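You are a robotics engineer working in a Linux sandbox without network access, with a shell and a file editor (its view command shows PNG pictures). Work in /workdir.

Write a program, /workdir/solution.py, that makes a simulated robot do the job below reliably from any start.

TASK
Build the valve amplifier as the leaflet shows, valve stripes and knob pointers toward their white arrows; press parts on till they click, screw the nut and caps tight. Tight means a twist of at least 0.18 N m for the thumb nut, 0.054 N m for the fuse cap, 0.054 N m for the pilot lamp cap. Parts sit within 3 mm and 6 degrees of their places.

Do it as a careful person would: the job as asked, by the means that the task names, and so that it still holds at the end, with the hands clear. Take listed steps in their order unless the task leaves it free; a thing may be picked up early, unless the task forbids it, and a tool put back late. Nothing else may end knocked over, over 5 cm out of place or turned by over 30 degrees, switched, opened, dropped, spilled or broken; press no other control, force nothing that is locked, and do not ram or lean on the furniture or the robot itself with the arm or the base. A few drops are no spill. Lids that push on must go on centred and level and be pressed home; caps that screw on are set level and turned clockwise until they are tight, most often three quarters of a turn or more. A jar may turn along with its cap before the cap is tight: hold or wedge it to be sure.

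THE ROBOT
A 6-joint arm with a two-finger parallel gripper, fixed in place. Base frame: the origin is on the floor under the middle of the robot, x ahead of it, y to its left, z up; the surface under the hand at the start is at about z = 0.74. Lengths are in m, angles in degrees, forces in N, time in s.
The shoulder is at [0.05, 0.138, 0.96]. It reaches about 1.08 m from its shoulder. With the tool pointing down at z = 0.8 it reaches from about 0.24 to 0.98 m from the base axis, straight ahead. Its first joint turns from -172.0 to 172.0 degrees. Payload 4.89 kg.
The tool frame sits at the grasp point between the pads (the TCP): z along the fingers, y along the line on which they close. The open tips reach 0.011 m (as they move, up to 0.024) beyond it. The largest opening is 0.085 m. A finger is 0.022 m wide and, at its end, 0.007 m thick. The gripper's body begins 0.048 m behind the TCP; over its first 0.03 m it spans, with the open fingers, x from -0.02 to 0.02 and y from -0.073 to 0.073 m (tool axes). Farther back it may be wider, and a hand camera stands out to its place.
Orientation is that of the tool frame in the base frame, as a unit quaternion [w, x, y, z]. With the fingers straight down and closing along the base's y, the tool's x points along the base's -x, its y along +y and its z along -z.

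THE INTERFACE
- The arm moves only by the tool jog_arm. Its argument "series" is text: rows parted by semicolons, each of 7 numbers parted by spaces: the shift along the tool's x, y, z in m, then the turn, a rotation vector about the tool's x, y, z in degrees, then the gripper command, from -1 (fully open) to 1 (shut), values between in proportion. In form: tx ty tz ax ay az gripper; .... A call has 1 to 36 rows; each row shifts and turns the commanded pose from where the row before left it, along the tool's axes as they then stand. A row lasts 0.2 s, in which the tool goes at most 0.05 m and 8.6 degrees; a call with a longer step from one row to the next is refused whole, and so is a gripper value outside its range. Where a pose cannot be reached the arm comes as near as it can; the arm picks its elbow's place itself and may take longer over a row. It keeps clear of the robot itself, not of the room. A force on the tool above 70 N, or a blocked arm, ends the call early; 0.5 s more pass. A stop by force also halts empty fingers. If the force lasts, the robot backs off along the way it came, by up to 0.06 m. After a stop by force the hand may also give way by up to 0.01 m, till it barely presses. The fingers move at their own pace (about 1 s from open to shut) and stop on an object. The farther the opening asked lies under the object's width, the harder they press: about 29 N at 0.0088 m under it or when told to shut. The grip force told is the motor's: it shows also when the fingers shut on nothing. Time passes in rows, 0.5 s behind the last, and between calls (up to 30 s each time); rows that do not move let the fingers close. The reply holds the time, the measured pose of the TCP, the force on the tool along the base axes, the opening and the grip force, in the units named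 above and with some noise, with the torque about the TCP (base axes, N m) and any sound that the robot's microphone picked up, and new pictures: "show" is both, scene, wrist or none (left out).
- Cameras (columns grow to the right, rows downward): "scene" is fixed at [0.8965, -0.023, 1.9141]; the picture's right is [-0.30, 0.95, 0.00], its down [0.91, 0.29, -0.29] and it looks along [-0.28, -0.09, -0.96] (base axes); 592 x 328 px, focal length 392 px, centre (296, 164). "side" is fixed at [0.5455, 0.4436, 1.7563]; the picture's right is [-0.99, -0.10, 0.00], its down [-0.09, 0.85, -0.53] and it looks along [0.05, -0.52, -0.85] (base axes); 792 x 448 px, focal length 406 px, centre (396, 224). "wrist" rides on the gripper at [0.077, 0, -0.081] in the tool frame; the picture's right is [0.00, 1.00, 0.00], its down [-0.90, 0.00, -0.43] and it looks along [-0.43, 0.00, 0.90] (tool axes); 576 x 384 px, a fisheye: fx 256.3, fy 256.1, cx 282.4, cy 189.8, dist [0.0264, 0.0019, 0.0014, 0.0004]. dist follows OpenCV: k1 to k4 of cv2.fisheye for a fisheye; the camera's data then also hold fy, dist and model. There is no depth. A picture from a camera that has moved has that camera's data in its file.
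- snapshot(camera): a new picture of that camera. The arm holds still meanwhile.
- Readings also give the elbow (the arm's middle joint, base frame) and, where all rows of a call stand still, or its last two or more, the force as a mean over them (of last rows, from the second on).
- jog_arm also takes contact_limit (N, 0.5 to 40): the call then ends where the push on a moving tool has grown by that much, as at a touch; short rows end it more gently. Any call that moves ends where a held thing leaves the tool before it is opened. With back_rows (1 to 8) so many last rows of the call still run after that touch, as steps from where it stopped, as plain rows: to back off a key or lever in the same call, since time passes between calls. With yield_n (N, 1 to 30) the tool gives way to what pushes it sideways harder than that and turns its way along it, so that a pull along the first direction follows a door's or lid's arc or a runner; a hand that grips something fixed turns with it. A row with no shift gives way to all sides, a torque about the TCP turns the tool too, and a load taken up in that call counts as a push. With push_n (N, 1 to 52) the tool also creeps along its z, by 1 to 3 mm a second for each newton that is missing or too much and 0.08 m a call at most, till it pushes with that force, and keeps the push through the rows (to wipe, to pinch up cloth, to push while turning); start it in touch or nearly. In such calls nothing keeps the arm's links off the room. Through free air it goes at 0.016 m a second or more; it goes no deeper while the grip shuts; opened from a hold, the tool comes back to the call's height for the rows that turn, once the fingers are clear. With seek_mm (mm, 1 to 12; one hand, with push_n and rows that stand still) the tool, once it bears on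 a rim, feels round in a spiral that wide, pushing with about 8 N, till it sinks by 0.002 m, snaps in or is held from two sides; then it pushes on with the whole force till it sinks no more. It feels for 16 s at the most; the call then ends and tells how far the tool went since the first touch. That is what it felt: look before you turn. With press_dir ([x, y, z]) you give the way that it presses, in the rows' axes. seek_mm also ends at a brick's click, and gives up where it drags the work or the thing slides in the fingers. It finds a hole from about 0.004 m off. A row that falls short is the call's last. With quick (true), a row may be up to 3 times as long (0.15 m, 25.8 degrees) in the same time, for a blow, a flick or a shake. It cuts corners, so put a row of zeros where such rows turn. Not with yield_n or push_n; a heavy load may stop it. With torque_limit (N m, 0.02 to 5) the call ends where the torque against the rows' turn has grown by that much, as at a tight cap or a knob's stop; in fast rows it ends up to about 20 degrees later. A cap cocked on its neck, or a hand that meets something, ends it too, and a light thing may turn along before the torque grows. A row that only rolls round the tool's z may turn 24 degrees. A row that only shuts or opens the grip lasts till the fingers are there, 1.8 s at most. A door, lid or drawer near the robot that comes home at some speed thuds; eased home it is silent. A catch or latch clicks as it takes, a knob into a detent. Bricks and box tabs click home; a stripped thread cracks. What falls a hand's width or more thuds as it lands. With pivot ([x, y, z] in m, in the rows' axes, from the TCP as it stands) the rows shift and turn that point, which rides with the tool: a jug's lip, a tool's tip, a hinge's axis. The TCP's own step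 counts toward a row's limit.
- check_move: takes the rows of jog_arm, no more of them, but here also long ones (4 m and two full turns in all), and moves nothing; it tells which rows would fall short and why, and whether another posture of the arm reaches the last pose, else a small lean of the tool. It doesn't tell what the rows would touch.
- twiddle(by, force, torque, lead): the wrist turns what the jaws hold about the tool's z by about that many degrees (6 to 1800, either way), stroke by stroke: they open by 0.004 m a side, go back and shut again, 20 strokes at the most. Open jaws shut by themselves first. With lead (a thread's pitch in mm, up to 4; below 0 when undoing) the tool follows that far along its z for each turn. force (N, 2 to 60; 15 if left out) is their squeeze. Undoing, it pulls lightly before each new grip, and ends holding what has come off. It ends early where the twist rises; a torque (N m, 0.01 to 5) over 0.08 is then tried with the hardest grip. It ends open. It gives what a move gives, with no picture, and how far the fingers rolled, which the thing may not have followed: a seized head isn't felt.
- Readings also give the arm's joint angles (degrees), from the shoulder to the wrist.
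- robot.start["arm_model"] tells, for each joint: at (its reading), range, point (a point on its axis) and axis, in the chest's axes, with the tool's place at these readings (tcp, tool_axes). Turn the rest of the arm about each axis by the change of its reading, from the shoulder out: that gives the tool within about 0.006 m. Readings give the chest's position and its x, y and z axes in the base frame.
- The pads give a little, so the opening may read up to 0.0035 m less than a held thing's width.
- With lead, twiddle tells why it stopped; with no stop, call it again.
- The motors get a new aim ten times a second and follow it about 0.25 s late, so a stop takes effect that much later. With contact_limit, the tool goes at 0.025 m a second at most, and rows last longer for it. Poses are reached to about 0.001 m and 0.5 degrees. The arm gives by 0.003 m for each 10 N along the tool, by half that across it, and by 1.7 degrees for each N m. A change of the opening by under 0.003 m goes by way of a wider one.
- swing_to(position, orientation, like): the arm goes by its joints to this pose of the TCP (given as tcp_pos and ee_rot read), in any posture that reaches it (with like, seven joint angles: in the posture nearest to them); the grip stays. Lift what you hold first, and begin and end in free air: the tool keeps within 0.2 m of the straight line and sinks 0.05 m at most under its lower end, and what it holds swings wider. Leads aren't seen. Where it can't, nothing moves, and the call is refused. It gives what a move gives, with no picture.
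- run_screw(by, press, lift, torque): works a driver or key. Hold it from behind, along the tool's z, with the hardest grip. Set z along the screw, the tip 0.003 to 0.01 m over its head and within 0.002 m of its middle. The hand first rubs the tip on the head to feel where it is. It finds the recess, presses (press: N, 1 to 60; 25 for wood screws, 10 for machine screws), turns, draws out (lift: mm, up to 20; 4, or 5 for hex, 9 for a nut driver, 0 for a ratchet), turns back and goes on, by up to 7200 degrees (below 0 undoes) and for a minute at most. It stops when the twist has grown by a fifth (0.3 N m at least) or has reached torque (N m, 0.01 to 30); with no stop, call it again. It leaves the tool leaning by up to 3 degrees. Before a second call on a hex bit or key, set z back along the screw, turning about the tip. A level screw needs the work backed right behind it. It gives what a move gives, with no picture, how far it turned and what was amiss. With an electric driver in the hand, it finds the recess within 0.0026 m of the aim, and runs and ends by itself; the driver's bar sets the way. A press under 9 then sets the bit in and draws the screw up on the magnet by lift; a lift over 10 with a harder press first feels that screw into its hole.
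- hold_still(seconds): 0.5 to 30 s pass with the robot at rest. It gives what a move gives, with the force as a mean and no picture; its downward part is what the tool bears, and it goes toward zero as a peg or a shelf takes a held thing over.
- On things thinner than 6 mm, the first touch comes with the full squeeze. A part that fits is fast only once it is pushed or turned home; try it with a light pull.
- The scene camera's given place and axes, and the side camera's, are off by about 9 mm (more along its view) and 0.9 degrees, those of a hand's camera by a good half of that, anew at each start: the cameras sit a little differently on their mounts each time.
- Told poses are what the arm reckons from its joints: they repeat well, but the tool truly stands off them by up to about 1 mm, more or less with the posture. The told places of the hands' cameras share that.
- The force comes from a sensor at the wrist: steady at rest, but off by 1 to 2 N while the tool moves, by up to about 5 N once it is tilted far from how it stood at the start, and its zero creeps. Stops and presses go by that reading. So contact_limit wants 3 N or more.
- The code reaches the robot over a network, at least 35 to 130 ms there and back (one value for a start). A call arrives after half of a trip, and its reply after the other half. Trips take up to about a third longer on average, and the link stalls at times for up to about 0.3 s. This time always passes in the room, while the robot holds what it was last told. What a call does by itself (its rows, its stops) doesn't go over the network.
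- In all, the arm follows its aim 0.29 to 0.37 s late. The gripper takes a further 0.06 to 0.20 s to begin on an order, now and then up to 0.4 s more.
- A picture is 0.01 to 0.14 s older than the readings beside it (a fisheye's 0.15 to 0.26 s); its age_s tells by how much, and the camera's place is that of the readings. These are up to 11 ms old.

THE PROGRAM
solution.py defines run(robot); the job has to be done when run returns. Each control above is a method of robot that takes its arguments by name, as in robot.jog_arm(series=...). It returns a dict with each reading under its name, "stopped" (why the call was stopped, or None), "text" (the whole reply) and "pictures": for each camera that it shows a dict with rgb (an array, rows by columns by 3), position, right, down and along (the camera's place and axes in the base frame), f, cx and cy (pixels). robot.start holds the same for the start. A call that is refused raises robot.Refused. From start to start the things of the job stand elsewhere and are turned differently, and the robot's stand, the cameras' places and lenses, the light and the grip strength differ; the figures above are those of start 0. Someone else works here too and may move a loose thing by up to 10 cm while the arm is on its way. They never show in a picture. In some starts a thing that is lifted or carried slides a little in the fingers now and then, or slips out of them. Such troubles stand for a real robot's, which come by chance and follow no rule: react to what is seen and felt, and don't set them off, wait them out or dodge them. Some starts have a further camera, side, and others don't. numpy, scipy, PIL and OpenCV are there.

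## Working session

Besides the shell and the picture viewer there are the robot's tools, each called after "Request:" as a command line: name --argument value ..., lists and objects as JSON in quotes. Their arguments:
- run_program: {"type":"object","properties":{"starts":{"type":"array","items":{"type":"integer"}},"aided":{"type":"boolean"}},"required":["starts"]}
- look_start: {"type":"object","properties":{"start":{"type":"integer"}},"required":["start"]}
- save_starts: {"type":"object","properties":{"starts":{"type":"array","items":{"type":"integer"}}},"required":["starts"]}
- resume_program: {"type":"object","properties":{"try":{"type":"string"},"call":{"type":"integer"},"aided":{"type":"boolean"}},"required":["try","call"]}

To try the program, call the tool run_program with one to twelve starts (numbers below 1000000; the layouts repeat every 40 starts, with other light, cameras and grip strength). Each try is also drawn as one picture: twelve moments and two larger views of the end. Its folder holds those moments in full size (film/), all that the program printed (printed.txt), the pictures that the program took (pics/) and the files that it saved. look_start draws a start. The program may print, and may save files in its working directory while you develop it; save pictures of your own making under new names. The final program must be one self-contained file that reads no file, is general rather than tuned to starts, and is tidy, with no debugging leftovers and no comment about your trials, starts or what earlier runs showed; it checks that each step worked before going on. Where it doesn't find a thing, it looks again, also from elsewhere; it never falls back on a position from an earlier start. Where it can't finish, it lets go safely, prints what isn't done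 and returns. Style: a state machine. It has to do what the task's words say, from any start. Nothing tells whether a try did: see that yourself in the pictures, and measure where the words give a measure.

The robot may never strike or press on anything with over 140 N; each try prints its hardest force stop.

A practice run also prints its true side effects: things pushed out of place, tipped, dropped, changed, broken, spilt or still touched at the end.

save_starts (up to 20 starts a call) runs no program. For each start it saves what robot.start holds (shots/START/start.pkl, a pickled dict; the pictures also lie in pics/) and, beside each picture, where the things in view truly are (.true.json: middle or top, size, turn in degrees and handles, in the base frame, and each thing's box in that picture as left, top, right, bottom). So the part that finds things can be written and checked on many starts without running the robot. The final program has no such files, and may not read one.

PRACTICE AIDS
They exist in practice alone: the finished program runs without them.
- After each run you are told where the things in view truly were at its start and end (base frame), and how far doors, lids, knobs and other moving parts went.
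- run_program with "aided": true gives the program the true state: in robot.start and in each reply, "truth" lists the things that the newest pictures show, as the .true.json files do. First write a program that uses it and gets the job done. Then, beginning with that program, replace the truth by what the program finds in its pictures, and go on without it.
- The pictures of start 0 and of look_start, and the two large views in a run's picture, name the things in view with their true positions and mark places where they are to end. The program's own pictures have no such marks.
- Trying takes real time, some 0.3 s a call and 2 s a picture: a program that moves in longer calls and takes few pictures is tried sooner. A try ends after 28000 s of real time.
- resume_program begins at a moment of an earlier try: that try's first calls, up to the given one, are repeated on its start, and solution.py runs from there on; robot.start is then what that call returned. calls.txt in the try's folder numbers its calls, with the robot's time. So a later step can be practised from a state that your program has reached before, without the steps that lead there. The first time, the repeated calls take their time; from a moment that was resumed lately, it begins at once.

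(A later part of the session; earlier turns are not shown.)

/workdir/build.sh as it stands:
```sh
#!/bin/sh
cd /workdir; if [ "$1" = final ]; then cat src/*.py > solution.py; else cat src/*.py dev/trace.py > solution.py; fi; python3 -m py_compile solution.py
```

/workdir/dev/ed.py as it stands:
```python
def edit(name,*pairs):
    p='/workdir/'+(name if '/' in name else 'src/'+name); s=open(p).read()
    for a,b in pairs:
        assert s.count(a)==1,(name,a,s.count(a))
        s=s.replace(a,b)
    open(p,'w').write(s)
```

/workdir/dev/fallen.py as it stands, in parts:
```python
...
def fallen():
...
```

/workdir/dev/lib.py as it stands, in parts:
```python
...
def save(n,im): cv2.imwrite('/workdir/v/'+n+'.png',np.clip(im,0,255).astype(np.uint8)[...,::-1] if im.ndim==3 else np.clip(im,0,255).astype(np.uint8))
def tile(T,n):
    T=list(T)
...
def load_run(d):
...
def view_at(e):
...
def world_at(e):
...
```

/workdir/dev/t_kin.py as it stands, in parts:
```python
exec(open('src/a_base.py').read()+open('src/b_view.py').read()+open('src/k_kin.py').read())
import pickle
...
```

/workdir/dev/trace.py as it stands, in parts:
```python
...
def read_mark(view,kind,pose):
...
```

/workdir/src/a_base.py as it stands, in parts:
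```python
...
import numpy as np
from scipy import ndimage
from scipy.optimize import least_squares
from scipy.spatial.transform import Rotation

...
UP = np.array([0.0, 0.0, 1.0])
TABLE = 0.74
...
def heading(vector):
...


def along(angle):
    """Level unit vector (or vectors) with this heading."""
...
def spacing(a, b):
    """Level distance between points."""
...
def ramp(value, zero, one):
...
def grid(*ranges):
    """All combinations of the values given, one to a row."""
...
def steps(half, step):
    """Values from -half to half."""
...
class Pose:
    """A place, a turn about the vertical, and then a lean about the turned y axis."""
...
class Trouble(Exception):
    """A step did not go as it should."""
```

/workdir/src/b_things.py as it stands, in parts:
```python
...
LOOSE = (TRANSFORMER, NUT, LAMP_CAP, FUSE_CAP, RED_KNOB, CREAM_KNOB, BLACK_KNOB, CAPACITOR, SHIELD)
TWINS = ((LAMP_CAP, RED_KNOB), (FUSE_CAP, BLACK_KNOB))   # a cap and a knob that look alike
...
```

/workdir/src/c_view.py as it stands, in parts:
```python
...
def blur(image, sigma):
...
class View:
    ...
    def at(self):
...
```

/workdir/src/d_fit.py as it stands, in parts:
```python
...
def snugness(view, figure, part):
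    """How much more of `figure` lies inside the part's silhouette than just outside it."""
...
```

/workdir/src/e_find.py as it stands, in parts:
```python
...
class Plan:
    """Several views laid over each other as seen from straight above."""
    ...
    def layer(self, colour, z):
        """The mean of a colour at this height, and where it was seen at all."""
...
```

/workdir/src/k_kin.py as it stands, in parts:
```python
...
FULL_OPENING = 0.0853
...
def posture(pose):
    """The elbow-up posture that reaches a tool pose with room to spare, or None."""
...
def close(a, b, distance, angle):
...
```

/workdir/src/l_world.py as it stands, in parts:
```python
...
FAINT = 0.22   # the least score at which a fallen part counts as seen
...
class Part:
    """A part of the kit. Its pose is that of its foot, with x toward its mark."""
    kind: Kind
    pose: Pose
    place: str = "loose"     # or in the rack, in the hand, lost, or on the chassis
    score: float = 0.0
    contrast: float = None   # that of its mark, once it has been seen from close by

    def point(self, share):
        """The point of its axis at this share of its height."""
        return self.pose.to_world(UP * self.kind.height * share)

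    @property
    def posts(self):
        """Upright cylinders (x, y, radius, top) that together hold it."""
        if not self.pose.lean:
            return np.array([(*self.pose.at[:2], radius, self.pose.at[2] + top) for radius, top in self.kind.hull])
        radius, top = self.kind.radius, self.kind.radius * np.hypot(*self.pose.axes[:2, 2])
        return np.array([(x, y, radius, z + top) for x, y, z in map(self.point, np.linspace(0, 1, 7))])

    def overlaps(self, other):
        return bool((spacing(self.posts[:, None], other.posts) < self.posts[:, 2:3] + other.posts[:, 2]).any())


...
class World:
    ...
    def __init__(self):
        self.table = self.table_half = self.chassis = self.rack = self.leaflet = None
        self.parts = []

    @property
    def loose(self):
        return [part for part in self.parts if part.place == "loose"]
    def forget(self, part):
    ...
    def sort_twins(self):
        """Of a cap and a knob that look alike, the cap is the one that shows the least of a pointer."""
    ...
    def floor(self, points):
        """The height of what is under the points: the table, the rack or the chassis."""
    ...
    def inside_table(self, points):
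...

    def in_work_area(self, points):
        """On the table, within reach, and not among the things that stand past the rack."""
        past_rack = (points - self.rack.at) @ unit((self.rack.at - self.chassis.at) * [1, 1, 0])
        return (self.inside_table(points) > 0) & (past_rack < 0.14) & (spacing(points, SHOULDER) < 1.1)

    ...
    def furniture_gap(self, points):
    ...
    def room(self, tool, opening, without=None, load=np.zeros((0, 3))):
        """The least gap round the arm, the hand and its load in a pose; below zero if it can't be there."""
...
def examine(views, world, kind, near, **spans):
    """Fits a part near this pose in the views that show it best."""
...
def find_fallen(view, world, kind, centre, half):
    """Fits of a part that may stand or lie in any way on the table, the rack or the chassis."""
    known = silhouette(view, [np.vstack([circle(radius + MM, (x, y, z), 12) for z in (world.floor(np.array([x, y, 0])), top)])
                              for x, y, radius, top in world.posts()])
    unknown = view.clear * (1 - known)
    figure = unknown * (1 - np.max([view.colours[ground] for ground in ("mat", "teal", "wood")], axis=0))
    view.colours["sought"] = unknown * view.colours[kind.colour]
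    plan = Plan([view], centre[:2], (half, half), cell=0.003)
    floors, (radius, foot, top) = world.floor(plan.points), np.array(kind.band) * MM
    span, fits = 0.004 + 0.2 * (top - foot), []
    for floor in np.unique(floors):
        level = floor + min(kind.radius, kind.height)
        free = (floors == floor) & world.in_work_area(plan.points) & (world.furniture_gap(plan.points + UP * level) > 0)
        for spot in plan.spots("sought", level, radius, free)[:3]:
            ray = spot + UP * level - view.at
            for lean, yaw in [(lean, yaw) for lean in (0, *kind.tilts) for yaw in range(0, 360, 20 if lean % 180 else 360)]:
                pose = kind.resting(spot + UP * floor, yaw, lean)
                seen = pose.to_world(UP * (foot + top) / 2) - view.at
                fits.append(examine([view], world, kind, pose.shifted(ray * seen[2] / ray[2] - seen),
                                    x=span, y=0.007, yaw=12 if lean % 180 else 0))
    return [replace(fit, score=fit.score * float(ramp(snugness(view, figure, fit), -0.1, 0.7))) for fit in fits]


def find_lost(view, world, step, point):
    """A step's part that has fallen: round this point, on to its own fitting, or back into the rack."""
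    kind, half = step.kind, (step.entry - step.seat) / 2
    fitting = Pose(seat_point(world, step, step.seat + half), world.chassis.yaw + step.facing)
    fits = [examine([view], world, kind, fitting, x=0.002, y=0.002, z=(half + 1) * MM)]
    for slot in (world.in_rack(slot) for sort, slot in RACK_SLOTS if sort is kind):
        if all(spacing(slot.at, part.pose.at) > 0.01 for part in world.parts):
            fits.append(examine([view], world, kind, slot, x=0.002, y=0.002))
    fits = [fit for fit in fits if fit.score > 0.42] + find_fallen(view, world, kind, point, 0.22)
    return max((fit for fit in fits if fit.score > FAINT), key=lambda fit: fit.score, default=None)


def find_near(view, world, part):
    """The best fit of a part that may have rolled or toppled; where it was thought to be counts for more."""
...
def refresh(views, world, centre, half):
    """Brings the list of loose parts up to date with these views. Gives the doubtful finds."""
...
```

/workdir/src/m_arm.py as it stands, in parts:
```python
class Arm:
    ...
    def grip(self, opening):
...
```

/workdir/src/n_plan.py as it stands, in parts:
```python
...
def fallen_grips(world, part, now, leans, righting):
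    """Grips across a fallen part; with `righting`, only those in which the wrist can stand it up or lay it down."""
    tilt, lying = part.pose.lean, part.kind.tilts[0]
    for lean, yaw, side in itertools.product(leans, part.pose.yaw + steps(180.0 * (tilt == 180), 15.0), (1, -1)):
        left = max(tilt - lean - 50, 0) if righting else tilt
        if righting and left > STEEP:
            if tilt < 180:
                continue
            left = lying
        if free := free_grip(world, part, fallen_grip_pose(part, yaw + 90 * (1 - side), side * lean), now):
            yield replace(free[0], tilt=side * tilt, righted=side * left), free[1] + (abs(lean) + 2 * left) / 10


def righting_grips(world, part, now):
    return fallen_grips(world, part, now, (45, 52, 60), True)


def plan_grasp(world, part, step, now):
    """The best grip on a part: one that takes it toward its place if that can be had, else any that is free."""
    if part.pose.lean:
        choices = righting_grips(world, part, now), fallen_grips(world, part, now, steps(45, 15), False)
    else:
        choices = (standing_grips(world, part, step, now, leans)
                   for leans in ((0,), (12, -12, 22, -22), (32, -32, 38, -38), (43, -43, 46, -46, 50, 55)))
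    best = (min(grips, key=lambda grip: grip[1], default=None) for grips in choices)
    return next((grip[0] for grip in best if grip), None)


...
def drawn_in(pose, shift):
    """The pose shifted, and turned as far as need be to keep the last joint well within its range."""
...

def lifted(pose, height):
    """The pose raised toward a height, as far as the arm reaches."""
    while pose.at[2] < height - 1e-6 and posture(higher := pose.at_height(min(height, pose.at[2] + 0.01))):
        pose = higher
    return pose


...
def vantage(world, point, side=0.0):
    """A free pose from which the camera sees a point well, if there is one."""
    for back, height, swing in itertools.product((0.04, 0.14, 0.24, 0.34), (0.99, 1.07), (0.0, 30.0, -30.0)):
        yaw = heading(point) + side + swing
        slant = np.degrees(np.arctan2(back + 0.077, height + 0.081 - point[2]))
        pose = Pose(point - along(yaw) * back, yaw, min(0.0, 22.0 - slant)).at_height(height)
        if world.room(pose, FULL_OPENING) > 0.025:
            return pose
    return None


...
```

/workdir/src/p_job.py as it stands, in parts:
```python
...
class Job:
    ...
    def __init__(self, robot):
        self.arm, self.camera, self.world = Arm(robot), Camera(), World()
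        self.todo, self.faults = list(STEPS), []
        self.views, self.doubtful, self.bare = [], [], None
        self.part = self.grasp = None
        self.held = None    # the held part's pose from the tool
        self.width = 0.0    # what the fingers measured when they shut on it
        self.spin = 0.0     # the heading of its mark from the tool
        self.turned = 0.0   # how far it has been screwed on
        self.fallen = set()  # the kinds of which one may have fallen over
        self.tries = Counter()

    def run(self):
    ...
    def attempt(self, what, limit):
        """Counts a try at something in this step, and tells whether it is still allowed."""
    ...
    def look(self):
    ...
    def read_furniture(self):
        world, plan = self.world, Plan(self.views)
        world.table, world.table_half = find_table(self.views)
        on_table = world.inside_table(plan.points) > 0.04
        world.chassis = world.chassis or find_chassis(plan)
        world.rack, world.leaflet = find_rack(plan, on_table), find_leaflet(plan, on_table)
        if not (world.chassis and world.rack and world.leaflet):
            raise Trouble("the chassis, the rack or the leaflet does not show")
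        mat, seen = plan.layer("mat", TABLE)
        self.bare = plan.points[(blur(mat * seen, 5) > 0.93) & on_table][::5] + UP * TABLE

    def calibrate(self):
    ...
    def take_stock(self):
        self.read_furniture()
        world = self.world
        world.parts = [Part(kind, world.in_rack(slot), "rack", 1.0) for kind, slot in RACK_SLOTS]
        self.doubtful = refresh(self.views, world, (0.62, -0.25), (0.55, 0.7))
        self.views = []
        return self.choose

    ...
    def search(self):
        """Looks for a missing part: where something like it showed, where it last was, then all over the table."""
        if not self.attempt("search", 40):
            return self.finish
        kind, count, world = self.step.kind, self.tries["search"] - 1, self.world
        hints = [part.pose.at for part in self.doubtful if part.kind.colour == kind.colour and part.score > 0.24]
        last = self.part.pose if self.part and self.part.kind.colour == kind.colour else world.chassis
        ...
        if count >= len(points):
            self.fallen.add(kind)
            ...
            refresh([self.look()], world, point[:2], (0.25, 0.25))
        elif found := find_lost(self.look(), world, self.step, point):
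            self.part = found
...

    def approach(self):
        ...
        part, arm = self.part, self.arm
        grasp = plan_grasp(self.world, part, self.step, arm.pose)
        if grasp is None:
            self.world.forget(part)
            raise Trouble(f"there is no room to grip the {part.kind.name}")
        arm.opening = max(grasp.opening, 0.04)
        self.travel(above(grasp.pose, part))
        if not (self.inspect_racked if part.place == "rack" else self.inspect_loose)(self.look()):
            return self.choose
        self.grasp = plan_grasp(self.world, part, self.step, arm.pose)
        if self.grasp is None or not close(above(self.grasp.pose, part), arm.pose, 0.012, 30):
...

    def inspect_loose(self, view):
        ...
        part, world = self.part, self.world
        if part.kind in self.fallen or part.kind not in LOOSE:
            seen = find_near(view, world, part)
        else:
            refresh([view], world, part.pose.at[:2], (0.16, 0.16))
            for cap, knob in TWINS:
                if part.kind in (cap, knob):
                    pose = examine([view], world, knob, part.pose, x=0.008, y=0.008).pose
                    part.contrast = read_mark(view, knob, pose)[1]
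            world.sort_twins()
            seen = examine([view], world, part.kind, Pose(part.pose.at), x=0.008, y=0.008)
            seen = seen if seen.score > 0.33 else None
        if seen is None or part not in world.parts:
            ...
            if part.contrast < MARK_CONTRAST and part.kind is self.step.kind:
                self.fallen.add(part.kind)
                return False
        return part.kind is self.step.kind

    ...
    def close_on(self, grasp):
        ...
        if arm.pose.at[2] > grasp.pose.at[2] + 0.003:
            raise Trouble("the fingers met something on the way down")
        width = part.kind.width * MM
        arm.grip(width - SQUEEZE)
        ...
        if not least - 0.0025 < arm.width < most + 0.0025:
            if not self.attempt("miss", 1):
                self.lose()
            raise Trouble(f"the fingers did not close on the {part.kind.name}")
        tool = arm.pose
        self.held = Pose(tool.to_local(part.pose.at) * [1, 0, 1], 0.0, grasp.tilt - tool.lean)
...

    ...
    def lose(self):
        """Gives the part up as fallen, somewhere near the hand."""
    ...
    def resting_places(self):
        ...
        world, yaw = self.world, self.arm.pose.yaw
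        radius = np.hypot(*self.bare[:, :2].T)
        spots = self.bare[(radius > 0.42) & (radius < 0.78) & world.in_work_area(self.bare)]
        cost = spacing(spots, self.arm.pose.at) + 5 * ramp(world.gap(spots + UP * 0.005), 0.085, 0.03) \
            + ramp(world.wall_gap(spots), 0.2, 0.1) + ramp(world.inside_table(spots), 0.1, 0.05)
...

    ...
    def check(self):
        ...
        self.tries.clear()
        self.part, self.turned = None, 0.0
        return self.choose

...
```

```bash
cd /workdir; cat src/e_find.py dev/trace.py dev/xslip.py dev/seg.py dev/lib.py
```

```text
# ---------------------------------------------------------------- finding things

class Plan:
    """Several views laid over each other as seen from straight above."""

    def __init__(self, views, centre=(0.62, -0.15), half=(0.55, 0.8), cell=0.005):
        self.views, self.cell = views, cell
        xs, ys = (middle + steps(size, cell) for middle, size in zip(centre, half))
        self.points = grid(xs, ys, [0.0]).reshape(len(xs), len(ys), 3)
        self.levels = {}

    def layer(self, colour, z):
        """The mean of a colour at this height, and where it was seen at all."""
        if z not in self.levels:
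            points, self.levels[z] = self.points + UP * z, []
            for view in self.views:
                pixels = view.project(points)
                weight = sample(view.clear, pixels) / np.linalg.norm(points - view.at, axis=2) ** 2
                self.levels[z].append((view, pixels, weight))
        total = sum(weight for _, _, weight in self.levels[z])
        mean = sum(sample(view.colours[colour], pixels) * weight for view, pixels, weight in self.levels[z])
        return (mean / (total + 1e-6)).astype(np.float32), total > 0.1

    def spots(self, colour, z, size, allowed):
        """The places of patches of a colour with about this radius, the clearest first."""
        share = self.layer(colour, z)[0]
        response = blur(share, size / self.cell) - blur(share, 2.5 * size / self.cell)
        peaks = (response == ndimage.maximum_filter(response, 7)) & (response > 0.06) & allowed
        return self.points[peaks][np.argsort(-response[peaks])]

    def match(self, template, z, allowed=True):
        """The best pose for a template of (colour, height, points, weight), and its score from -1 to 1."""
        layers = [np.where(seen, 2 * mean - 1, 0).astype(np.float32)
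                  for mean, seen in (self.layer(colour, height) for colour, height, _, _ in template)]
        size = int(max(np.linalg.norm(points, axis=1).max() for _, _, points, _ in template) / self.cell) + 1
        total = sum(abs(weight) for *_, weight in template)
        best = (None, -1.0)
        for yaw in np.arange(0.0, 360.0, 4.0):
            score = 0
            for layer, (_, _, points, weight) in zip(layers, template):
                cells = np.round(points @ turn_z(yaw).T / self.cell).astype(int) + size
                kernel = np.zeros((2 * size + 1,) * 2, np.float32)
                np.add.at(kernel, (cells[:, 0], cells[:, 1]), weight / len(points) / total)
                score = score + cv2.filter2D(layer, -1, kernel, borderType=cv2.BORDER_CONSTANT)
            score = np.where(allowed, score, -1)
            if score.max() > best[1]:
                best = Pose(self.points.reshape(-1, 3)[score.argmax()] + UP * z, wrap(yaw)), float(score.max())
        return best


def patch(x, y, half_x, half_y):
    """Points that fill a rectangle given in millimetres."""
    return grid(x + steps(half_x, 4), y + steps(half_y, 4), [0]) * MM


def border(half, margin):
    return subdivided(sides(rectangle(half + margin)), 4 * MM)[0]


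def best_run(values):
    """The stretch with the greatest sum: its start, its end and that sum."""
    sums = np.r_[0, np.cumsum(values)]
    end = int(np.argmax(sums - np.minimum.accumulate(sums)))
    start = int(np.argmin(sums[:end + 1]))
    return start, end, sums[end] - sums[start]


def find_table(views):
    """The rectangle that the mat fills best: its middle, and half its sides."""
    plan = Plan(views, cell=0.006)
    mat, seen = plan.layer("mat", TABLE)
    points, gain = plan.points[seen], mat[seen] - 0.15
    best = (-np.inf,)
    for yaw in np.arange(-45.0, 45.0, 0.5):
        cells = np.floor(points @ turn_z(yaw) / plan.cell).astype(int)[:, :2]
        origin = cells.min(0)
        shape = np.ptp(cells, axis=0) + 1
        sums = np.bincount(np.ravel_multi_index((cells - origin).T, shape), gain, shape.prod()).reshape(shape)
        y0, y1 = 0, shape[1]
        for _ in range(2):
            x0, x1, _ = best_run(sums[:, y0:y1].sum(1))
            y0, y1, score = best_run(sums[x0:x1].sum(0))
        if score > best[0]:
            best = score, yaw, (np.array([(x0, y0), (x1, y1)]) + origin) * plan.cell
    _, yaw, (low, high) = best
    return Pose(turn_z(yaw) @ np.r_[(low + high) / 2, TABLE], yaw), (high - low) / 2


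CHASSIS_OUTLINE = drawn_outline(rectangle(CHASSIS_HALF), *(circle(17, (x, y, 3.5)) * MM for x, y in SOCKETS),
                                *(circle(18.5, (x, y, 12)) * MM for x, y in CUPS))
RACK_OUTLINE = drawn_outline(rectangle(RACK_HALF))
LEAFLET_OUTLINE = drawn_outline(np.array([(-LEAFLET_HALF, 0, 0), (LEAFLET_HALF, 0, 0),
                                          (LEAFLET_HALF, LEAFLET_DEPTH, LEAFLET_HEIGHT),
                                          (-LEAFLET_HALF, LEAFLET_DEPTH, LEAFLET_HEIGHT)]))


def find_chassis(plan):
    fittings = np.vstack([patch(x, y, 8, 8) for x, y in (*SOCKETS, *CUPS, BOLT)])
    pose, score = plan.match([("teal", CHASSIS_TOP, patch(0, 0, 156, 96), 2), ("teal", CHASSIS_TOP, fittings, -1),
                              ("teal", CHASSIS_TOP, border(CHASSIS_HALF, 0.012), -1)], CHASSIS_TOP)
    return align(plan.views, CHASSIS_OUTLINE, pose, x=0.01, y=0.01, yaw=4)[0] if score > 0.3 else None


def find_rack(plan, allowed):
    """The rack; the red-based valves tell which end is which."""
    def redness(candidate):
        points = candidate.to_world(np.vstack([circle(12, (96, y, 12), 12) for y in (-34, 34)]) * MM)
        return sum(sample(view.colours["red"] * view.clear, view.project(points)).sum() for view in plan.views)

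    pose, score = plan.match([("wood", RACK_TOP, patch(0, 0, 118, 56), 2),
                              ("wood", RACK_TOP, border(RACK_HALF, 0.012), -1)], RACK_TOP, allowed)
    if score < 0.2:
        return None
    pose, _ = align(plan.views, RACK_OUTLINE, pose, x=0.01, y=0.01, yaw=4)
    return max(pose, replace(pose, yaw=wrap(pose.yaw + 180.0)), key=redness)


def find_leaflet(plan, allowed):
    template = [("print", TABLE, patch(0, -25, 200, 8), -2), ("print", TABLE, patch(0, 25, 200, 8), 1)]
    for share in (0.15, 0.5, 0.85):
        y, z = LEAFLET_DEPTH * share / MM, TABLE + LEAFLET_HEIGHT * share
        template += [("print", z, patch(0, y, 190, 4), 1.5),
                     ("print", z, np.vstack([patch(x, y, 8, 4) for x in (-235, 235)]), -1)]
    for x, share in ((-150, 0.73), (152, 0.16)):
        template.append(("teal", TABLE + LEAFLET_HEIGHT * share, patch(x, LEAFLET_DEPTH * share / MM, 32, 4), 1))
    pose, score = plan.match(template, TABLE, allowed)
    return align(plan.views, LEAFLET_OUTLINE, pose, x=0.025, y=0.025, yaw=5)[0] if score > 0.3 else None


def sight_arrows(view, chassis, span):
    """The numbers of the white arrows that show in a view, and the pixel of each one's middle."""
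    pose, _ = align([view], CHASSIS_OUTLINE, chassis, x=span, y=span, yaw=100 * span)
    if span > 0.01:
        pose, _ = align([view], CHASSIS_OUTLINE, pose, x=0.007, y=0.007, z=0.016, yaw=0.6)
    window = grid(steps(6.4, 0.2), steps(6.4, 0.2), [0]).reshape(65, 65, 3) * MM
    rim = np.pad(np.zeros((59, 59), bool), 3, constant_values=True)
    red = view.rgb[..., 0].astype(np.float32)
    found = []
    for number, arrow in enumerate(ARROWS):
        points = pose.to_world(arrow + window)
        pixels = view.project(points)
        values = sample(red, pixels)
        ground = np.median(values)
        rise = values[22:43, 22:43].max() - ground
        if not view.shows(points).all() or rise < 35 or (sample(view.colours["teal"], pixels)[rim] > 0.3).mean() < 0.8:
            continue
        labels, _ = ndimage.label(values > ground + rise / 2)
        blob = labels == labels[22:43, 22:43].flat[values[22:43, 22:43].argmax()]
        if 12 < blob.sum() * 0.04 < 40 and not blob[rim].any():
            weight = np.clip(values - ground - 0.2 * rise, 0, None) * ndimage.binary_dilation(blob, iterations=5)
            found.append((number, np.average(pixels.reshape(-1, 2), axis=0, weights=weight.ravel())))
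    return found


def calibrate(views, camera, chassis):
    """Works out the camera's mount and the chassis's pose together. Gives the pose and the typical miss."""
    for span in (0.024, 0.004, 0.002):
        sights = [(view, *map(np.array, zip(*found))) for view in views
                  if (found := sight_arrows(view, chassis, span))]
        if sum(len(numbers) for _, numbers, _ in sights) < 20:
            raise Trouble("too few arrows show on the chassis")

        def misses(x):
            camera.mount = x[:6]
            arrows = Pose(x[6:9], x[9]).to_world(ARROWS)
            return np.concatenate([*((view.project(arrows[numbers]) - pixels).ravel() for view, numbers, pixels in sights),
                                   x[3:6] / 0.05, [(x[8] - CHASSIS_TOP) / MM * 3]])

        fit = least_squares(misses, np.r_[camera.mount, chassis.at, chassis.yaw], loss="soft_l1", f_scale=0.3,
                            x_scale=[MM] * 3 + [0.003] * 3 + [MM] * 3 + [0.3])
        camera.mount, chassis = fit.x[:6], Pose(fit.x[6:9], fit.x[9])
    return chassis, float(np.median(np.abs(fit.fun)))


def relocate(view, chassis, near):
    """The chassis's pose in this view, truest round the point `near`; None if it isn't where it was."""
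    found = sight_arrows(view, chassis, 0.004)
    if len(found) < 2:
        return None
    numbers, pixels = map(np.array, zip(*found))
    weights = 1 / np.hypot(1, spacing(chassis.to_world(ARROWS[numbers]), near) / 0.07)

    def pose(x):
        return Pose(chassis.at + [x[0] * MM, x[1] * MM, 0], chassis.yaw + x[2])

    def misses(x):
        return np.r_[((view.project(pose(x).to_world(ARROWS[numbers])) - pixels) * weights[:, None]).ravel(), 0.5 * x[2]]

    fit = least_squares(misses, np.zeros(3), loss="soft_l1", f_scale=0.3)
    return pose(fit.x) if np.median(np.abs(fit.fun[:-1])) < 0.6 else None


# ======== development trace
import pickle as _pk, time as _tm, traceback as _tb, sys as _sys
_LOG=open('trace.txt','w'); _VIEWS=[]; _ST={'s':'','job':None}; _print=print
def _p(*a): _print(*a,file=_LOG,flush=True)
print=_p
def _f(v,s=1,n=1): return '['+' '.join(f'{x*s:.{n}f}' for x in v)+']'
_call=Arm.call
def call(self,control,**k):
    _call(self,control,**k); r=self.reply; j=_ST['job']; _ST['n']=_ST.get('n',0)+1
    if r['stopped'] or r.get('heard') or control!='jog_arm' or 'push_n' in k:
        ex=' '.join(f'{a.split()[-1]}={b}' for a,b in r.items() if a in('heard','fingers rolled') or 'since' in a or 'went' in a)
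        why=(r['stopped'] or '').split('; the commanded')[0].replace('stopped in row','row').replace('the force on the tool changed by as much as was asked','touch')
        _p(f"      #{_ST['n']} {control[:3]}{' seek' if 'seek_mm' in k else ''} F{_f(r['force'])} w{r['gripper_width']*1e3:.1f} h{j.foot_height if j and j.held and j.world.chassis else 0:.1f}",why[:150],ex)
Arm.call=call
_settle=Arm.settle
def settle(self,pose,**k):
    n=_ST['n']; r=_settle(self,pose,**k); _p(f"      settle n{_ST['n']-n} e{_f(self.pose.at-pose.at,1e3)} {self.pose.yaw-pose.yaw:.1f} {self.pose.lean-pose.lean:.1f}"); return r
Arm.settle=settle
_fd=Job.feel_down
def feel_down(self,depth,step=0.002):
    a=self.arm.pose; r=_fd(self,depth,step); _p(f'      down {depth*1e3:.1f} went{_f(self.arm.pose.at-a.at,1e3)}'); return r
Job.feel_down=feel_down
_look=Job.look
def look(self):
    v=_look(self); pic=dict(self.arm.reply['pictures']['wrist']); pic['rgb']=cv2.imencode('.png',pic['rgb'])[1]
    P=lambda p:p and (p.at,p.yaw,p.lean)
    _VIEWS.append(dict(state=_ST['s'],n=_ST['n'],step=20-len(self.todo),pic=pic,tool=P(v.tool),opening=v.opening,held=P(self.held),part=self.part and (self.part.kind.name,P(self.part.pose),self.part.place),mount=self.camera.mount.copy(),mat=self.camera.mat,chassis=P(self.world.chassis),rack=P(self.world.rack),leaflet=P(self.world.leaflet),table=(P(self.world.table),self.world.table_half),parts=[(p.kind.name,P(p.pose),p.place) for p in self.world.parts],truth=self.arm.reply.get('truth')))
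    return v
Job.look=look
_align=align
def align(views,outline,pose,**k):
    q,s=_align(views,outline,pose,**k)
    who=_sys._getframe(1).f_code.co_name
    if who in('measure_held','check','inspect_racked'): _p(f'      {who} d{_f(pose.to_local(q.at),1e3)} yaw{q.yaw-pose.yaw:.1f} lean{q.lean-pose.lean:.1f} s{s:.2f}')
    return q,s
_mark=read_mark
def read_mark(view,kind,pose):
    a,c=_mark(view,kind,pose); _p(f'      mark {wrap(a-view.tool.yaw):.1f} c{c:.2f}'); return a,c
_rel=relocate
def relocate(view,ch,near):
    q=_rel(view,ch,near); _p('      relocate',q and f'd{_f(q.to_world(ch.to_local(near))-near,1e3)} yaw{q.yaw-ch.yaw:.2f}'); return q
def _run(self):
    _ST['job']=self; state=self.survey; t0=_tm.time(); log=Counter()
    while state:
        _ST['s']=n=state.__name__; a=self.arm; p=a.pose
        if n in('search','withdraw','regrip','set_down'): log[f'{20-len(self.todo)}{n}']+=1
        if n!='choose': _p(f"{20-len(self.todo)} {self.todo[0].kind.name if self.todo else ''} {n} #{_ST.get('n',0)} t{a.reply['clock']:.0f} r{_tm.time()-t0:.0f} at{_f(p.at,1,3)} y{p.yaw:.0f} l{p.lean:.0f} w{a.width*1e3:.1f}"+(f" h{self.foot_height:.1f} held{_f(self.held.at,1e3)}" if self.held else '')+(f" part{_f(self.part.pose.at,1,3)} s{self.part.score:.2f}" if n in('approach','pick') else ''))
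        try: state=state()
        except Trouble as e:
            log[f'{20-len(self.todo)}{n}:{e}'[:70]]+=1; _p('   TROUBLE',e); state=self.recover
        if n=='take_stock': _p('   stock',_f(self.camera.mount,1e3),' '.join(f'{p.kind.name}:{p.score:.2f}' for p in self.world.parts if p.place=='loose'))
    _print('left',len(self.todo),self.faults,'; '.join(f'{k}*{v}' if v>1 else k for k,v in log.items())[:500] if 'PROB' not in globals() else '')
def run(robot):
    try: _run(Job(robot))
    finally: _pk.dump(_VIEWS,open('views.pkl','wb'))

import os as _os
_rng=np.random.default_rng(int(_os.getcwd().split('start')[-1])+SEED); _D={'done':set(),'out':[]}
_follow=Arm.follow
def follow(self,poses,**k):
    j=_ST['job']; key=len(j.todo)
    if j.held and _ST['s']=='aim' and key not in _D['done'] and _sys._getframe(1).f_code.co_name=='travel':
        _D['done'].add(key)
        if _rng.random()<PROB:
            cut=int(min(len(poses),_rng.integers(1,len(poses)+3))); keep=self.opening
            _follow(self,poses[:cut]); self.opening=j.width+0.008
            rest=(poses[cut:]+[poses[-1]]*4)[:4]; _follow(self,[self.pose]+rest); self.opening=keep; self.send([[0]*6]*4,show='wrist')
            kname=j.part.kind.name.split()[-1]
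            tr=[t for t in self.reply.get('truth',[]) if kname in t['name'].split()[-1] and not any(p is not j.part and spacing(p.point(.5),t['centre'])<0.012 for p in j.world.parts)]
            tr=min(tr,key=lambda t:spacing(t['centre'],self.pose.at)) if tr else None
            _D['cur']=f"{20-key}{j.part.kind.name[:4]}:"+(f"{tr['tilt']}z{(tr['centre'][2]-TABLE)*1e3:.0f}" if tr else '?'); _p('   DROPPED',_D['cur'],tr)
            raise Trouble('test drop')
    return _follow(self,poses,**k)
Arm.follow=follow
def screw(self): return self.release
Job.screw=screw
def check(self):
    if self.step.fastening=='screw': self.tries['regrip']=9
    n=len(self.todo); s=_check(self)
    if len(self.todo)<n and _D.get('cur'): _D['out'].append(_D.pop('cur')+' ok')
    return s
_check=Job.check; Job.check=check
def search(self):
    if self.tries['search']>=8: return self.finish
    return _search(self)
_search=Job.search; Job.search=search
def finish(self):
    if self.todo:
        _D['out'].append(_D.pop('cur',f'{20-len(self.todo)}nodrop')+' FAIL'); _p('   GIVEUP')
        if self.held:
            try: self.set_down()
            except Trouble: self.let_go()
        self.arm.move(lifted(self.arm.pose,1.0),step=0.02)
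        k=self.todo.pop(0).kind; self.tries.clear(); self.part=None
        if k is TRANSFORMER: del self.todo[:2]
        if k is WASHER: del self.todo[:1]
        return self.choose
    _print(', '.join(_D['out'])); return _finish(self)
_finish=Job.finish; Job.finish=finish
import sys,re,glob
run=sys.argv[1]; L=open(glob.glob(f'/workdir/runs/{run}')[0]+'/trace.txt').read().splitlines()
for step in sys.argv[2:]:
    on=False; out=[]
    for l in L:
        if l[:1].isdigit():
            on=l.split()[0]==step
            if on:
                m=re.search(r' (\w+) #(\d+) .*?at(\[.*?\]) y(\S+) l(\S+)(.*)',l); s=m[1]
                p=re.search(r'part(\[.*?\]) s(\S+)',l)
                out.append(s[:6]+m[2]+(p[1].replace('0.','.')+p[2][1:] if p and s=='approach' else f'(y{m[4]} l{m[5]})' if s in('pick',) else ''))
        elif on and ('TROUBLE' in l or 'DROPPED' in l or 'GIVEUP' in l):
            m=re.search(r"'centre': (\[.*?\])",l)
            out.append('<'+(' '.join(l.split()[1:3])+(m[1] if m else '') if 'DROPPED' in l else l.strip().replace('TROUBLE ','')[:45])+'>')
    s=' '.join(o for o in out if not o.startswith('recove') and 'test drop' not in o); s=re.sub(r'(search\d+ )(search\d+ )+',lambda m:m[1][:-1]+f'x{m[0].count("search")} ',s)
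    print(run,step,':',s[:int(__import__('os').environ.get('N',900))])
import glob,pickle,sys,time
for _f in sorted(glob.glob('/workdir/src/*.py')): exec(compile(open(_f).read(),_f,'exec'))
def datasets(pat='runs/01[45]_*'):
    for d in sorted(glob.glob(pat)):
        try: T,L=pickle.load(open(d+'/log.pkl','rb'))
        except FileNotFoundError: continue
        T=list(T)
        for l in L:
            for t in l[5] or []:
                if not any(spacing(t['centre'],u['centre'])<0.005 for u in T): T.append(t)
        yield d,T,L
def save(n,im): cv2.imwrite('/workdir/v/'+n+'.png',np.clip(im,0,255).astype(np.uint8)[...,::-1] if im.ndim==3 else np.clip(im,0,255).astype(np.uint8))
def tile(T,n):
    T=list(T)
    while len(T)%n: T.append(T[0]*0)
    return np.vstack([np.hstack(T[i:i+n]) for i in range(0,len(T),n)])
def views_of(L,cam=None):
    cam=cam or Camera()
    V=[View(l[1],cam,Pose(l[2],l[3],l[4]),FULL_OPENING) for l in L]
    cam.mat=mat_tint(V[3])
    return V,cam
def world_of(d,L):
    m,mat,ta,ty,half,ca,cy,ra,ry,la,ly=pickle.load(open('/workdir/dev/fixed.pkl','rb'))[d]
    V,cam=views_of(L,Camera(m,mat,4)); W=World(); W.table=Pose(ta,ty); W.table_half=half; W.chassis=Pose(ca,cy); W.rack=Pose(ra,ry); W.leaflet=Pose(la,ly)
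    return V,W
KINDS={k.name:k for k in [s.kind for s in STEPS]}
def PP(t): return t and Pose(*t)
def load_run(d):
    return pickle.load(open(glob.glob(f'/workdir/runs/{d}*')[0]+'/views.pkl','rb'))
def view_at(e):
    pic=dict(e['pic']); pic['rgb']=cv2.imdecode(pic['rgb'],1)
    return View(pic,Camera(e['mount'].copy(),e['mat'],3),PP(e['tool']),e['opening'])
def world_at(e):
    W=World(); W.table=PP(e['table'][0]); W.table_half=e['table'][1]; W.chassis=PP(e['chassis']); W.rack=PP(e['rack']); W.leaflet=PP(e['leaflet'])
    W.parts=[Part(KINDS[n],PP(p),{'table':'loose'}.get(pl,pl)) for n,p,pl in e['parts']]
    return W
def overlay(v,kind,pose,half=45,z=2.5,col=(0,255,0),im=None,c=None):
    c=v.project(pose.to_world(UP*kind.height/2)).astype(int) if c is None else c
    if im is None: im=cv2.resize(cv2.getRectSubPix(v.rgb,(2*half,2*half),(c[0]-0.5,c[1]-0.5)),None,fx=z,fy=z,interpolation=cv2.INTER_CUBIC)
    pts,_=part_outline(kind,bool(pose.lean))(v,pose)
    for p in ((v.project(pose.to_world(pts))-c+half+0.5)*z-0.5)[::2]: cv2.circle(im,tuple(np.round(p).astype(int)),0,col,-1)
    return im
```

```bash
cd /workdir; cp -r src dev/src_v3; cat > /tmp/e1.py <<'EOF'
exec(open('/workdir/dev/ed.py').read())
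edit('a_base.py',
("from scipy import ndimage\n","from scipy import ndimage\nfrom scipy.interpolate import RegularGridInterpolator\n"))
edit('n_plan.py',
('''        left = max(tilt - lean - 50, 0) if righting else tilt
''','''        left = max(tilt - lean - (44 if side > 0 else 55), 0) if righting else tilt
'''),
("free[1] + (abs(lean) + 2 * left) / 10","free[1] + abs(lean) / 10 + left / 2"),
("(45, 52, 60), True)","(45, 50, 55, 60), True)"),
('''def plan_grasp(world, part, step, now):
    """The best grip on a part: one that takes it toward its place if that can be had, else any that is free."""
''','''def plan_grasp(world, part, step, now, failed):
    """The best grip on a part: one that takes it toward its place if that can be had, else any that is free."""
    def cost(grip):
        pose = grip[0].pose
        return grip[1] + 15 * sum(close(pose, other, 0.03, 25) for other in failed)

'''),
("min(grips, key=lambda grip: grip[1], default=None)","min(grips, key=cost, default=None)"),
('''def lifted(pose, height):
    """The pose raised toward a height, as far as the arm reaches."""
''','''def lifted(pose, height):
    """The pose raised toward a height, as far as the arm reaches; from the very edge of its range, drawn in a little."""
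    if posture(pose) is None:
        pose = drawn_in(pose, -0.006 * along(heading(pose.at)))
'''),
('''        if world.room(pose, FULL_OPENING) > 0.025:
            return pose''','''        if world.room(pose, FULL_OPENING) > 0.025 and posture(pose).elbow > 28:
            return pose'''))
edit('e_find.py',
('''        xs, ys = (middle + steps(size, cell) for middle, size in zip(centre, half))
        self.points = grid(xs, ys, [0.0]).reshape(len(xs), len(ys), 3)
''','''        self.lines = xs, ys = [middle + steps(size, cell) for middle, size in zip(centre, half)]
        self.points = grid(xs, ys, [0.0]).reshape(len(xs), len(ys), 3)
'''))
edit('l_world.py',
('''    contrast: float = None   # that of its mark, once it has been seen from close by
''','''    contrast: float = None   # that of its mark, once it has been seen from close by
    fallen: bool = False     # it has had a fall, and may stand or lie in any way
'''),
('''        self.table = self.table_half = self.chassis = self.rack = self.leaflet = None
        self.parts = []
''','''        self.table = self.table_half = self.chassis = self.rack = self.leaflet = None
        self.parts = []
        self.bare = None      # points of the table with nothing on or near them at the outset
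        self.clutter = None   # a function: how far places are covered by things that are no parts
'''),
('''        free = (floors == floor) & world.in_work_area(plan.points) & (world.furniture_gap(plan.points + UP * level) > 0)
''','''        free = (floors == floor) & world.in_work_area(plan.points) & (world.furniture_gap(plan.points + UP * level) > 0)
        free &= (floor > TABLE) | (world.clutter(plan.points[..., :2]) < 0.5)
'''),
('''    return [replace(fit, score=fit.score * float(ramp(snugness(view, figure, fit), -0.1, 0.7))) for fit in fits]
''','''    return [replace(fit, score=fit.score * float(ramp(snugness(view, figure, fit), -0.1, 0.7))) for fit in fits]
'''),
('''def find_lost(view, world, step, point):
''','''def find_lost(view, world, step, point, empty):
'''),
('''    fits = [fit for fit in fits if fit.score > 0.42] + find_fallen(view, world, kind, point, 0.22)
    return max((fit for fit in fits if fit.score > FAINT), key=lambda fit: fit.score, default=None)
''','''    fits = [fit for fit in fits if fit.score > 0.3] + find_fallen(view, world, kind, point, 0.22)
    fits = [fit for fit in fits if fit.score > FAINT and all(spacing(fit.point(0.5), at) > 0.006 for at in empty)]
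    return max((replace(fit, fallen=True) for fit in fits), key=lambda fit: fit.score, default=None)
'''),
('''or back into the rack."""''','''or back into the rack.

    `empty` holds the places that have already been tried for it in vain.
    """'''))
edit('p_job.py',
("self.views, self.doubtful, self.bare = [], [], None","self.views, self.doubtful = [], []"),
('''        self.tries = Counter()
''','''        self.failed, self.empty = [], []   # in this step: grips that were blocked, and places where nothing was
        self.tries = Counter()
'''),
('''        self.bare = plan.points[(blur(mat * seen, 5) > 0.93) & on_table][::5] + UP * TABLE
''','''        world.bare = plan.points[(blur(mat * seen, 5) > 0.93) & on_table][::5] + UP * TABLE
        covered = (blur(mat, 3) < 0.15) & seen & (world.floor(plan.points) == TABLE)
        world.clutter = RegularGridInterpolator(plan.lines, ndimage.binary_dilation(covered, iterations=4).astype(float),
                                                bounds_error=False, fill_value=1.0)
'''),
("find_lost(self.look(), world, self.step, point)","find_lost(self.look(), world, self.step, point, self.empty)"),
("grasp = plan_grasp(self.world, part, self.step, arm.pose)\n        if grasp is None:","grasp = plan_grasp(self.world, part, self.step, arm.pose, self.failed)\n        if grasp is None:"),
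("self.grasp = plan_grasp(self.world, part, self.step, arm.pose)","self.grasp = plan_grasp(self.world, part, self.step, arm.pose, self.failed)"),
('''        if part.kind in self.fallen or part.kind not in LOOSE:
            seen = find_near(view, world, part)
        else:
            refresh([view], world, part.pose.at[:2], (0.16, 0.16))
            for cap, knob in TWINS:
                if part.kind in (cap, knob):
                    pose = examine([view], world, knob, part.pose, x=0.008, y=0.008).pose
                    part.contrast = read_mark(view, knob, pose)[1]
            world.sort_twins()
            seen = examine([view], world, part.kind, Pose(part.pose.at), x=0.008, y=0.008)
''','''        unsteady = part.fallen or part.kind not in LOOSE
        if not unsteady:
            refresh([view], world, part.pose.at[:2], (0.16, 0.16))
        for cap, knob in TWINS:
            if part.kind in (cap, knob) and not part.pose.lean:
                pose = examine([view], world, knob, part.pose, x=0.008, y=0.008).pose
                part.contrast = read_mark(view, knob, pose)[1]
        world.sort_twins()
        if unsteady:
            seen = find_near(view, world, part)
        else:
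            seen = examine([view], world, part.kind, Pose(part.pose.at), x=0.008, y=0.008)
'''),
('''            world.forget(part)
            return False
        facing''','''            world.forget(part)
            self.empty += [part.point(0.5)] * part.fallen
            return False
        facing'''),
('''                self.fallen.add(part.kind)
                return False
        return part.kind''','''                part.fallen = True
                return False
        return part.kind'''),
('''            raise Trouble("the fingers met something on the way down")
''','''            self.failed.append(grasp.pose)
            raise Trouble("the fingers met something on the way down")
'''),
('''            if not self.attempt("miss", 1):
                self.lose()
''','''            if not self.attempt("miss", 1):
                self.empty.append(part.point(0.5))
                self.lose()
'''),
('''        radius = np.hypot(*self.bare[:, :2].T)
        spots = self.bare[(radius > 0.42) & (radius < 0.78) & world.in_work_area(self.bare)]
''','''        radius = np.hypot(*world.bare[:, :2].T)
        spots = world.bare[(radius > 0.42) & (radius < 0.78) & world.in_work_area(world.bare)]
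'''),
('''        self.part, self.turned = None, 0.0
''','''        self.part, self.turned, self.failed, self.empty = None, 0.0, [], []
'''))
EOF
python3 /tmp/e1.py && ./build.sh && cat > /tmp/c.py <<'EOF'
exec(open('/workdir/dev/lib.py').read())
ims=[]
for r in ('022_start2','022_start3','022_start7','022_start8'):
    E=load_run(r); S=[e for e in E if e['state'] in('survey','calibrate')]; e=E[len(S)+1]; W=world_at(e)
    V=[]
    for s in S:
        s=dict(s); s['mount']=e['mount']; s['mat']=e['mat']; V.append(view_at(s))
    V=V[:6]
    plan=Plan(V); mat,seen=plan.layer('mat',TABLE)
    covered=(blur(mat,3)<0.15)&seen&(W.floor(plan.points)==TABLE); d=ndimage.binary_dilation(covered,iterations=4)
    im=np.dstack([mat*200]*3); im[d,0]+=120; im[W.floor(plan.points)>TABLE,2]+=150; im[~W.in_work_area(plan.points),1]+=50
    ims.append(cv2.resize(im[::-1,::-1],None,fx=1.5,fy=1.5))
save('a',tile(ims,2))
EOF
python3 /tmp/c.py
```

```text
(no output)
```

View /workdir/v/a.png

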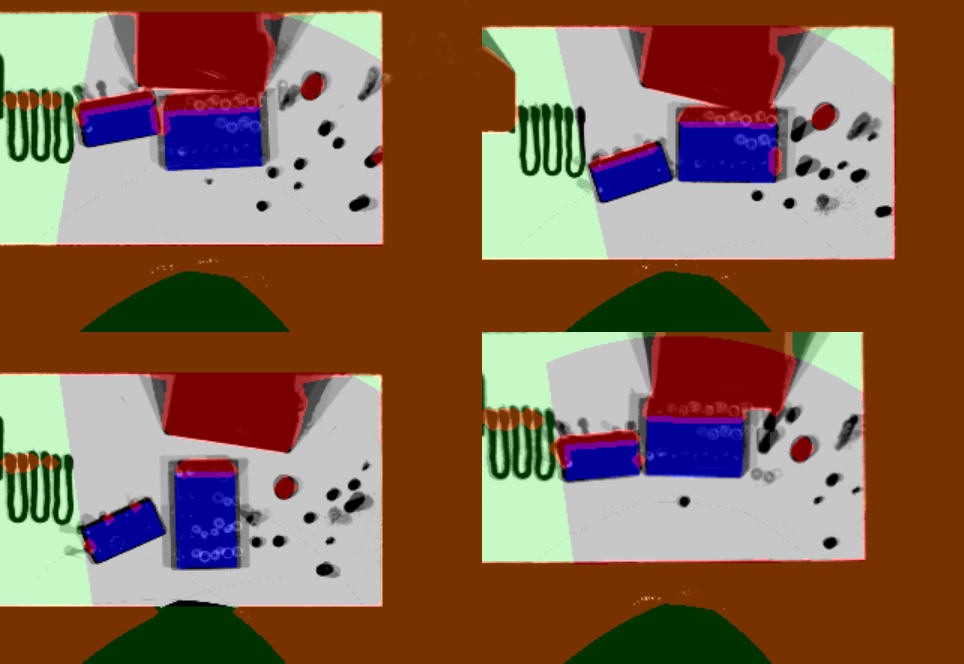

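```bash
cd /workdir; cat > /tmp/c.py <<'EOF'
import cv2,numpy as np,glob
ims=[cv2.imread(f'shots/{s}/pics/000_scene.png') if glob.glob(f'shots/{s}/pics/000_scene.png') else cv2.imread(sorted(glob.glob(f'shots/{s}/**/*scene*.png',recursive=True))[0]) for s in (2,3,7,8)]
ims=[cv2.resize(i,(592,328)) for i in ims]
cv2.imwrite('v/a.png',np.vstack([np.hstack(ims[:2]),np.hstack(ims[2:])]))
EOF
python3 /tmp/c.py; grep -l sheet runs/022*/* | head; grep -h -i "sheet" runs/022*/*.txt | cut -c1-300 | head -5
```

```text
grep: runs/022_start2/film: Is a directory
grep: runs/022_start2/pics: Is a directory
grep: runs/022_start3/film: Is a directory
grep: runs/022_start3/pics: Is a directory
grep: runs/022_start7/film: Is a directory
grep: runs/022_start7/pics: Is a directory
grep: runs/022_start8/film: Is a directory
grep: runs/022_start8/pics: Is a directory
```

View /workdir/v/a.png

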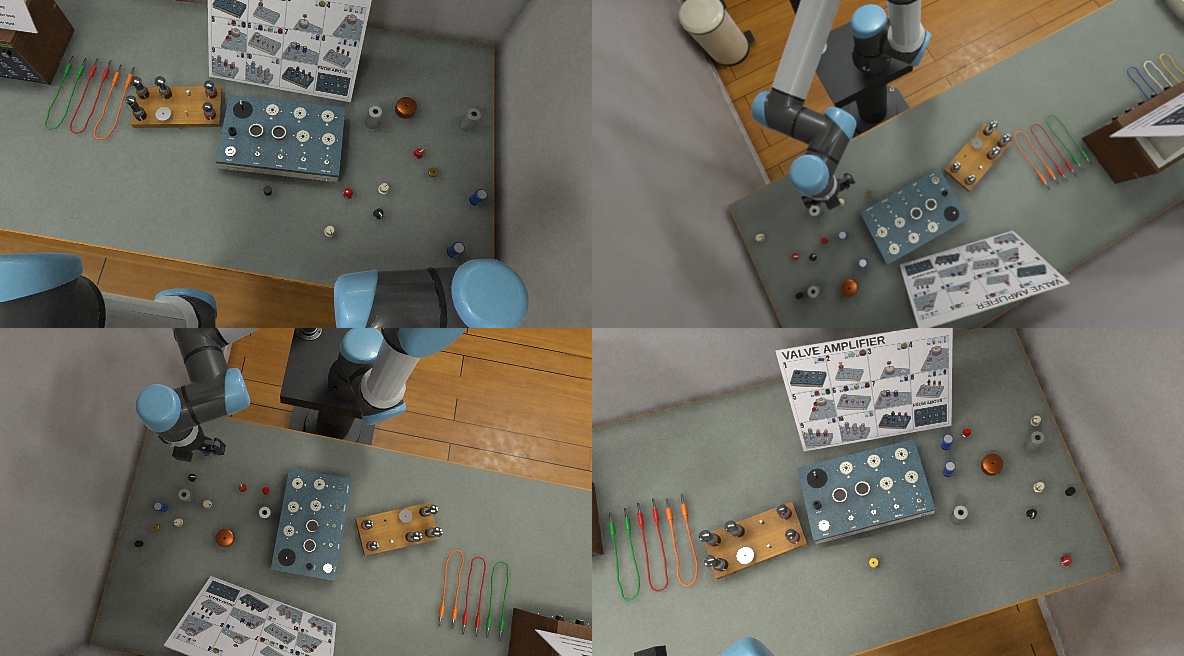

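```bash
cd /workdir; cat > /tmp/e1.py <<'EOF'
exec(open('/workdir/dev/ed.py').read())
edit('p_job.py',
('''        mat, seen = plan.layer("mat", TABLE)
        world.bare = plan.points[(blur(mat * seen, 5) > 0.93) & on_table][::5] + UP * TABLE
        covered = (blur(mat, 3) < 0.15) & seen & (world.floor(plan.points) == TABLE)
        world.clutter = RegularGridInterpolator(plan.lines, ndimage.binary_dilation(covered, iterations=4).astype(float),
                                                bounds_error=False, fill_value=1.0)
''',''),
('''(0.62, -0.25), (0.55, 0.7))
''','''(0.62, -0.25), (0.55, 0.7))
        world.map_table(Plan(self.views))
'''))
edit('l_world.py',
('''    def in_work_area(self, points):''','''    def map_table(self, plan):
        """Notes where the table is bare, and where it is covered by something other than the kit."""
        mat, seen = plan.layer("mat", TABLE)
        self.bare = plan.points[(blur(mat * seen, 5) > 0.93) & (self.inside_table(plan.points) > 0.04)][::5] + UP * TABLE
        covered = (blur(mat, 3) < 0.15) & seen & (self.floor(plan.points) == TABLE)
        for part in self.loose:
            covered &= spacing(plan.points, part.pose.at) > part.kind.radius + 0.03
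        covered = ndimage.binary_dilation(covered, iterations=4).astype(float)
        self.clutter = RegularGridInterpolator(plan.lines, covered, bounds_error=False, fill_value=1.0)

    def in_work_area(self, points):'''))
EOF
python3 /tmp/e1.py && ./build.sh
```

```text
(no output)
```

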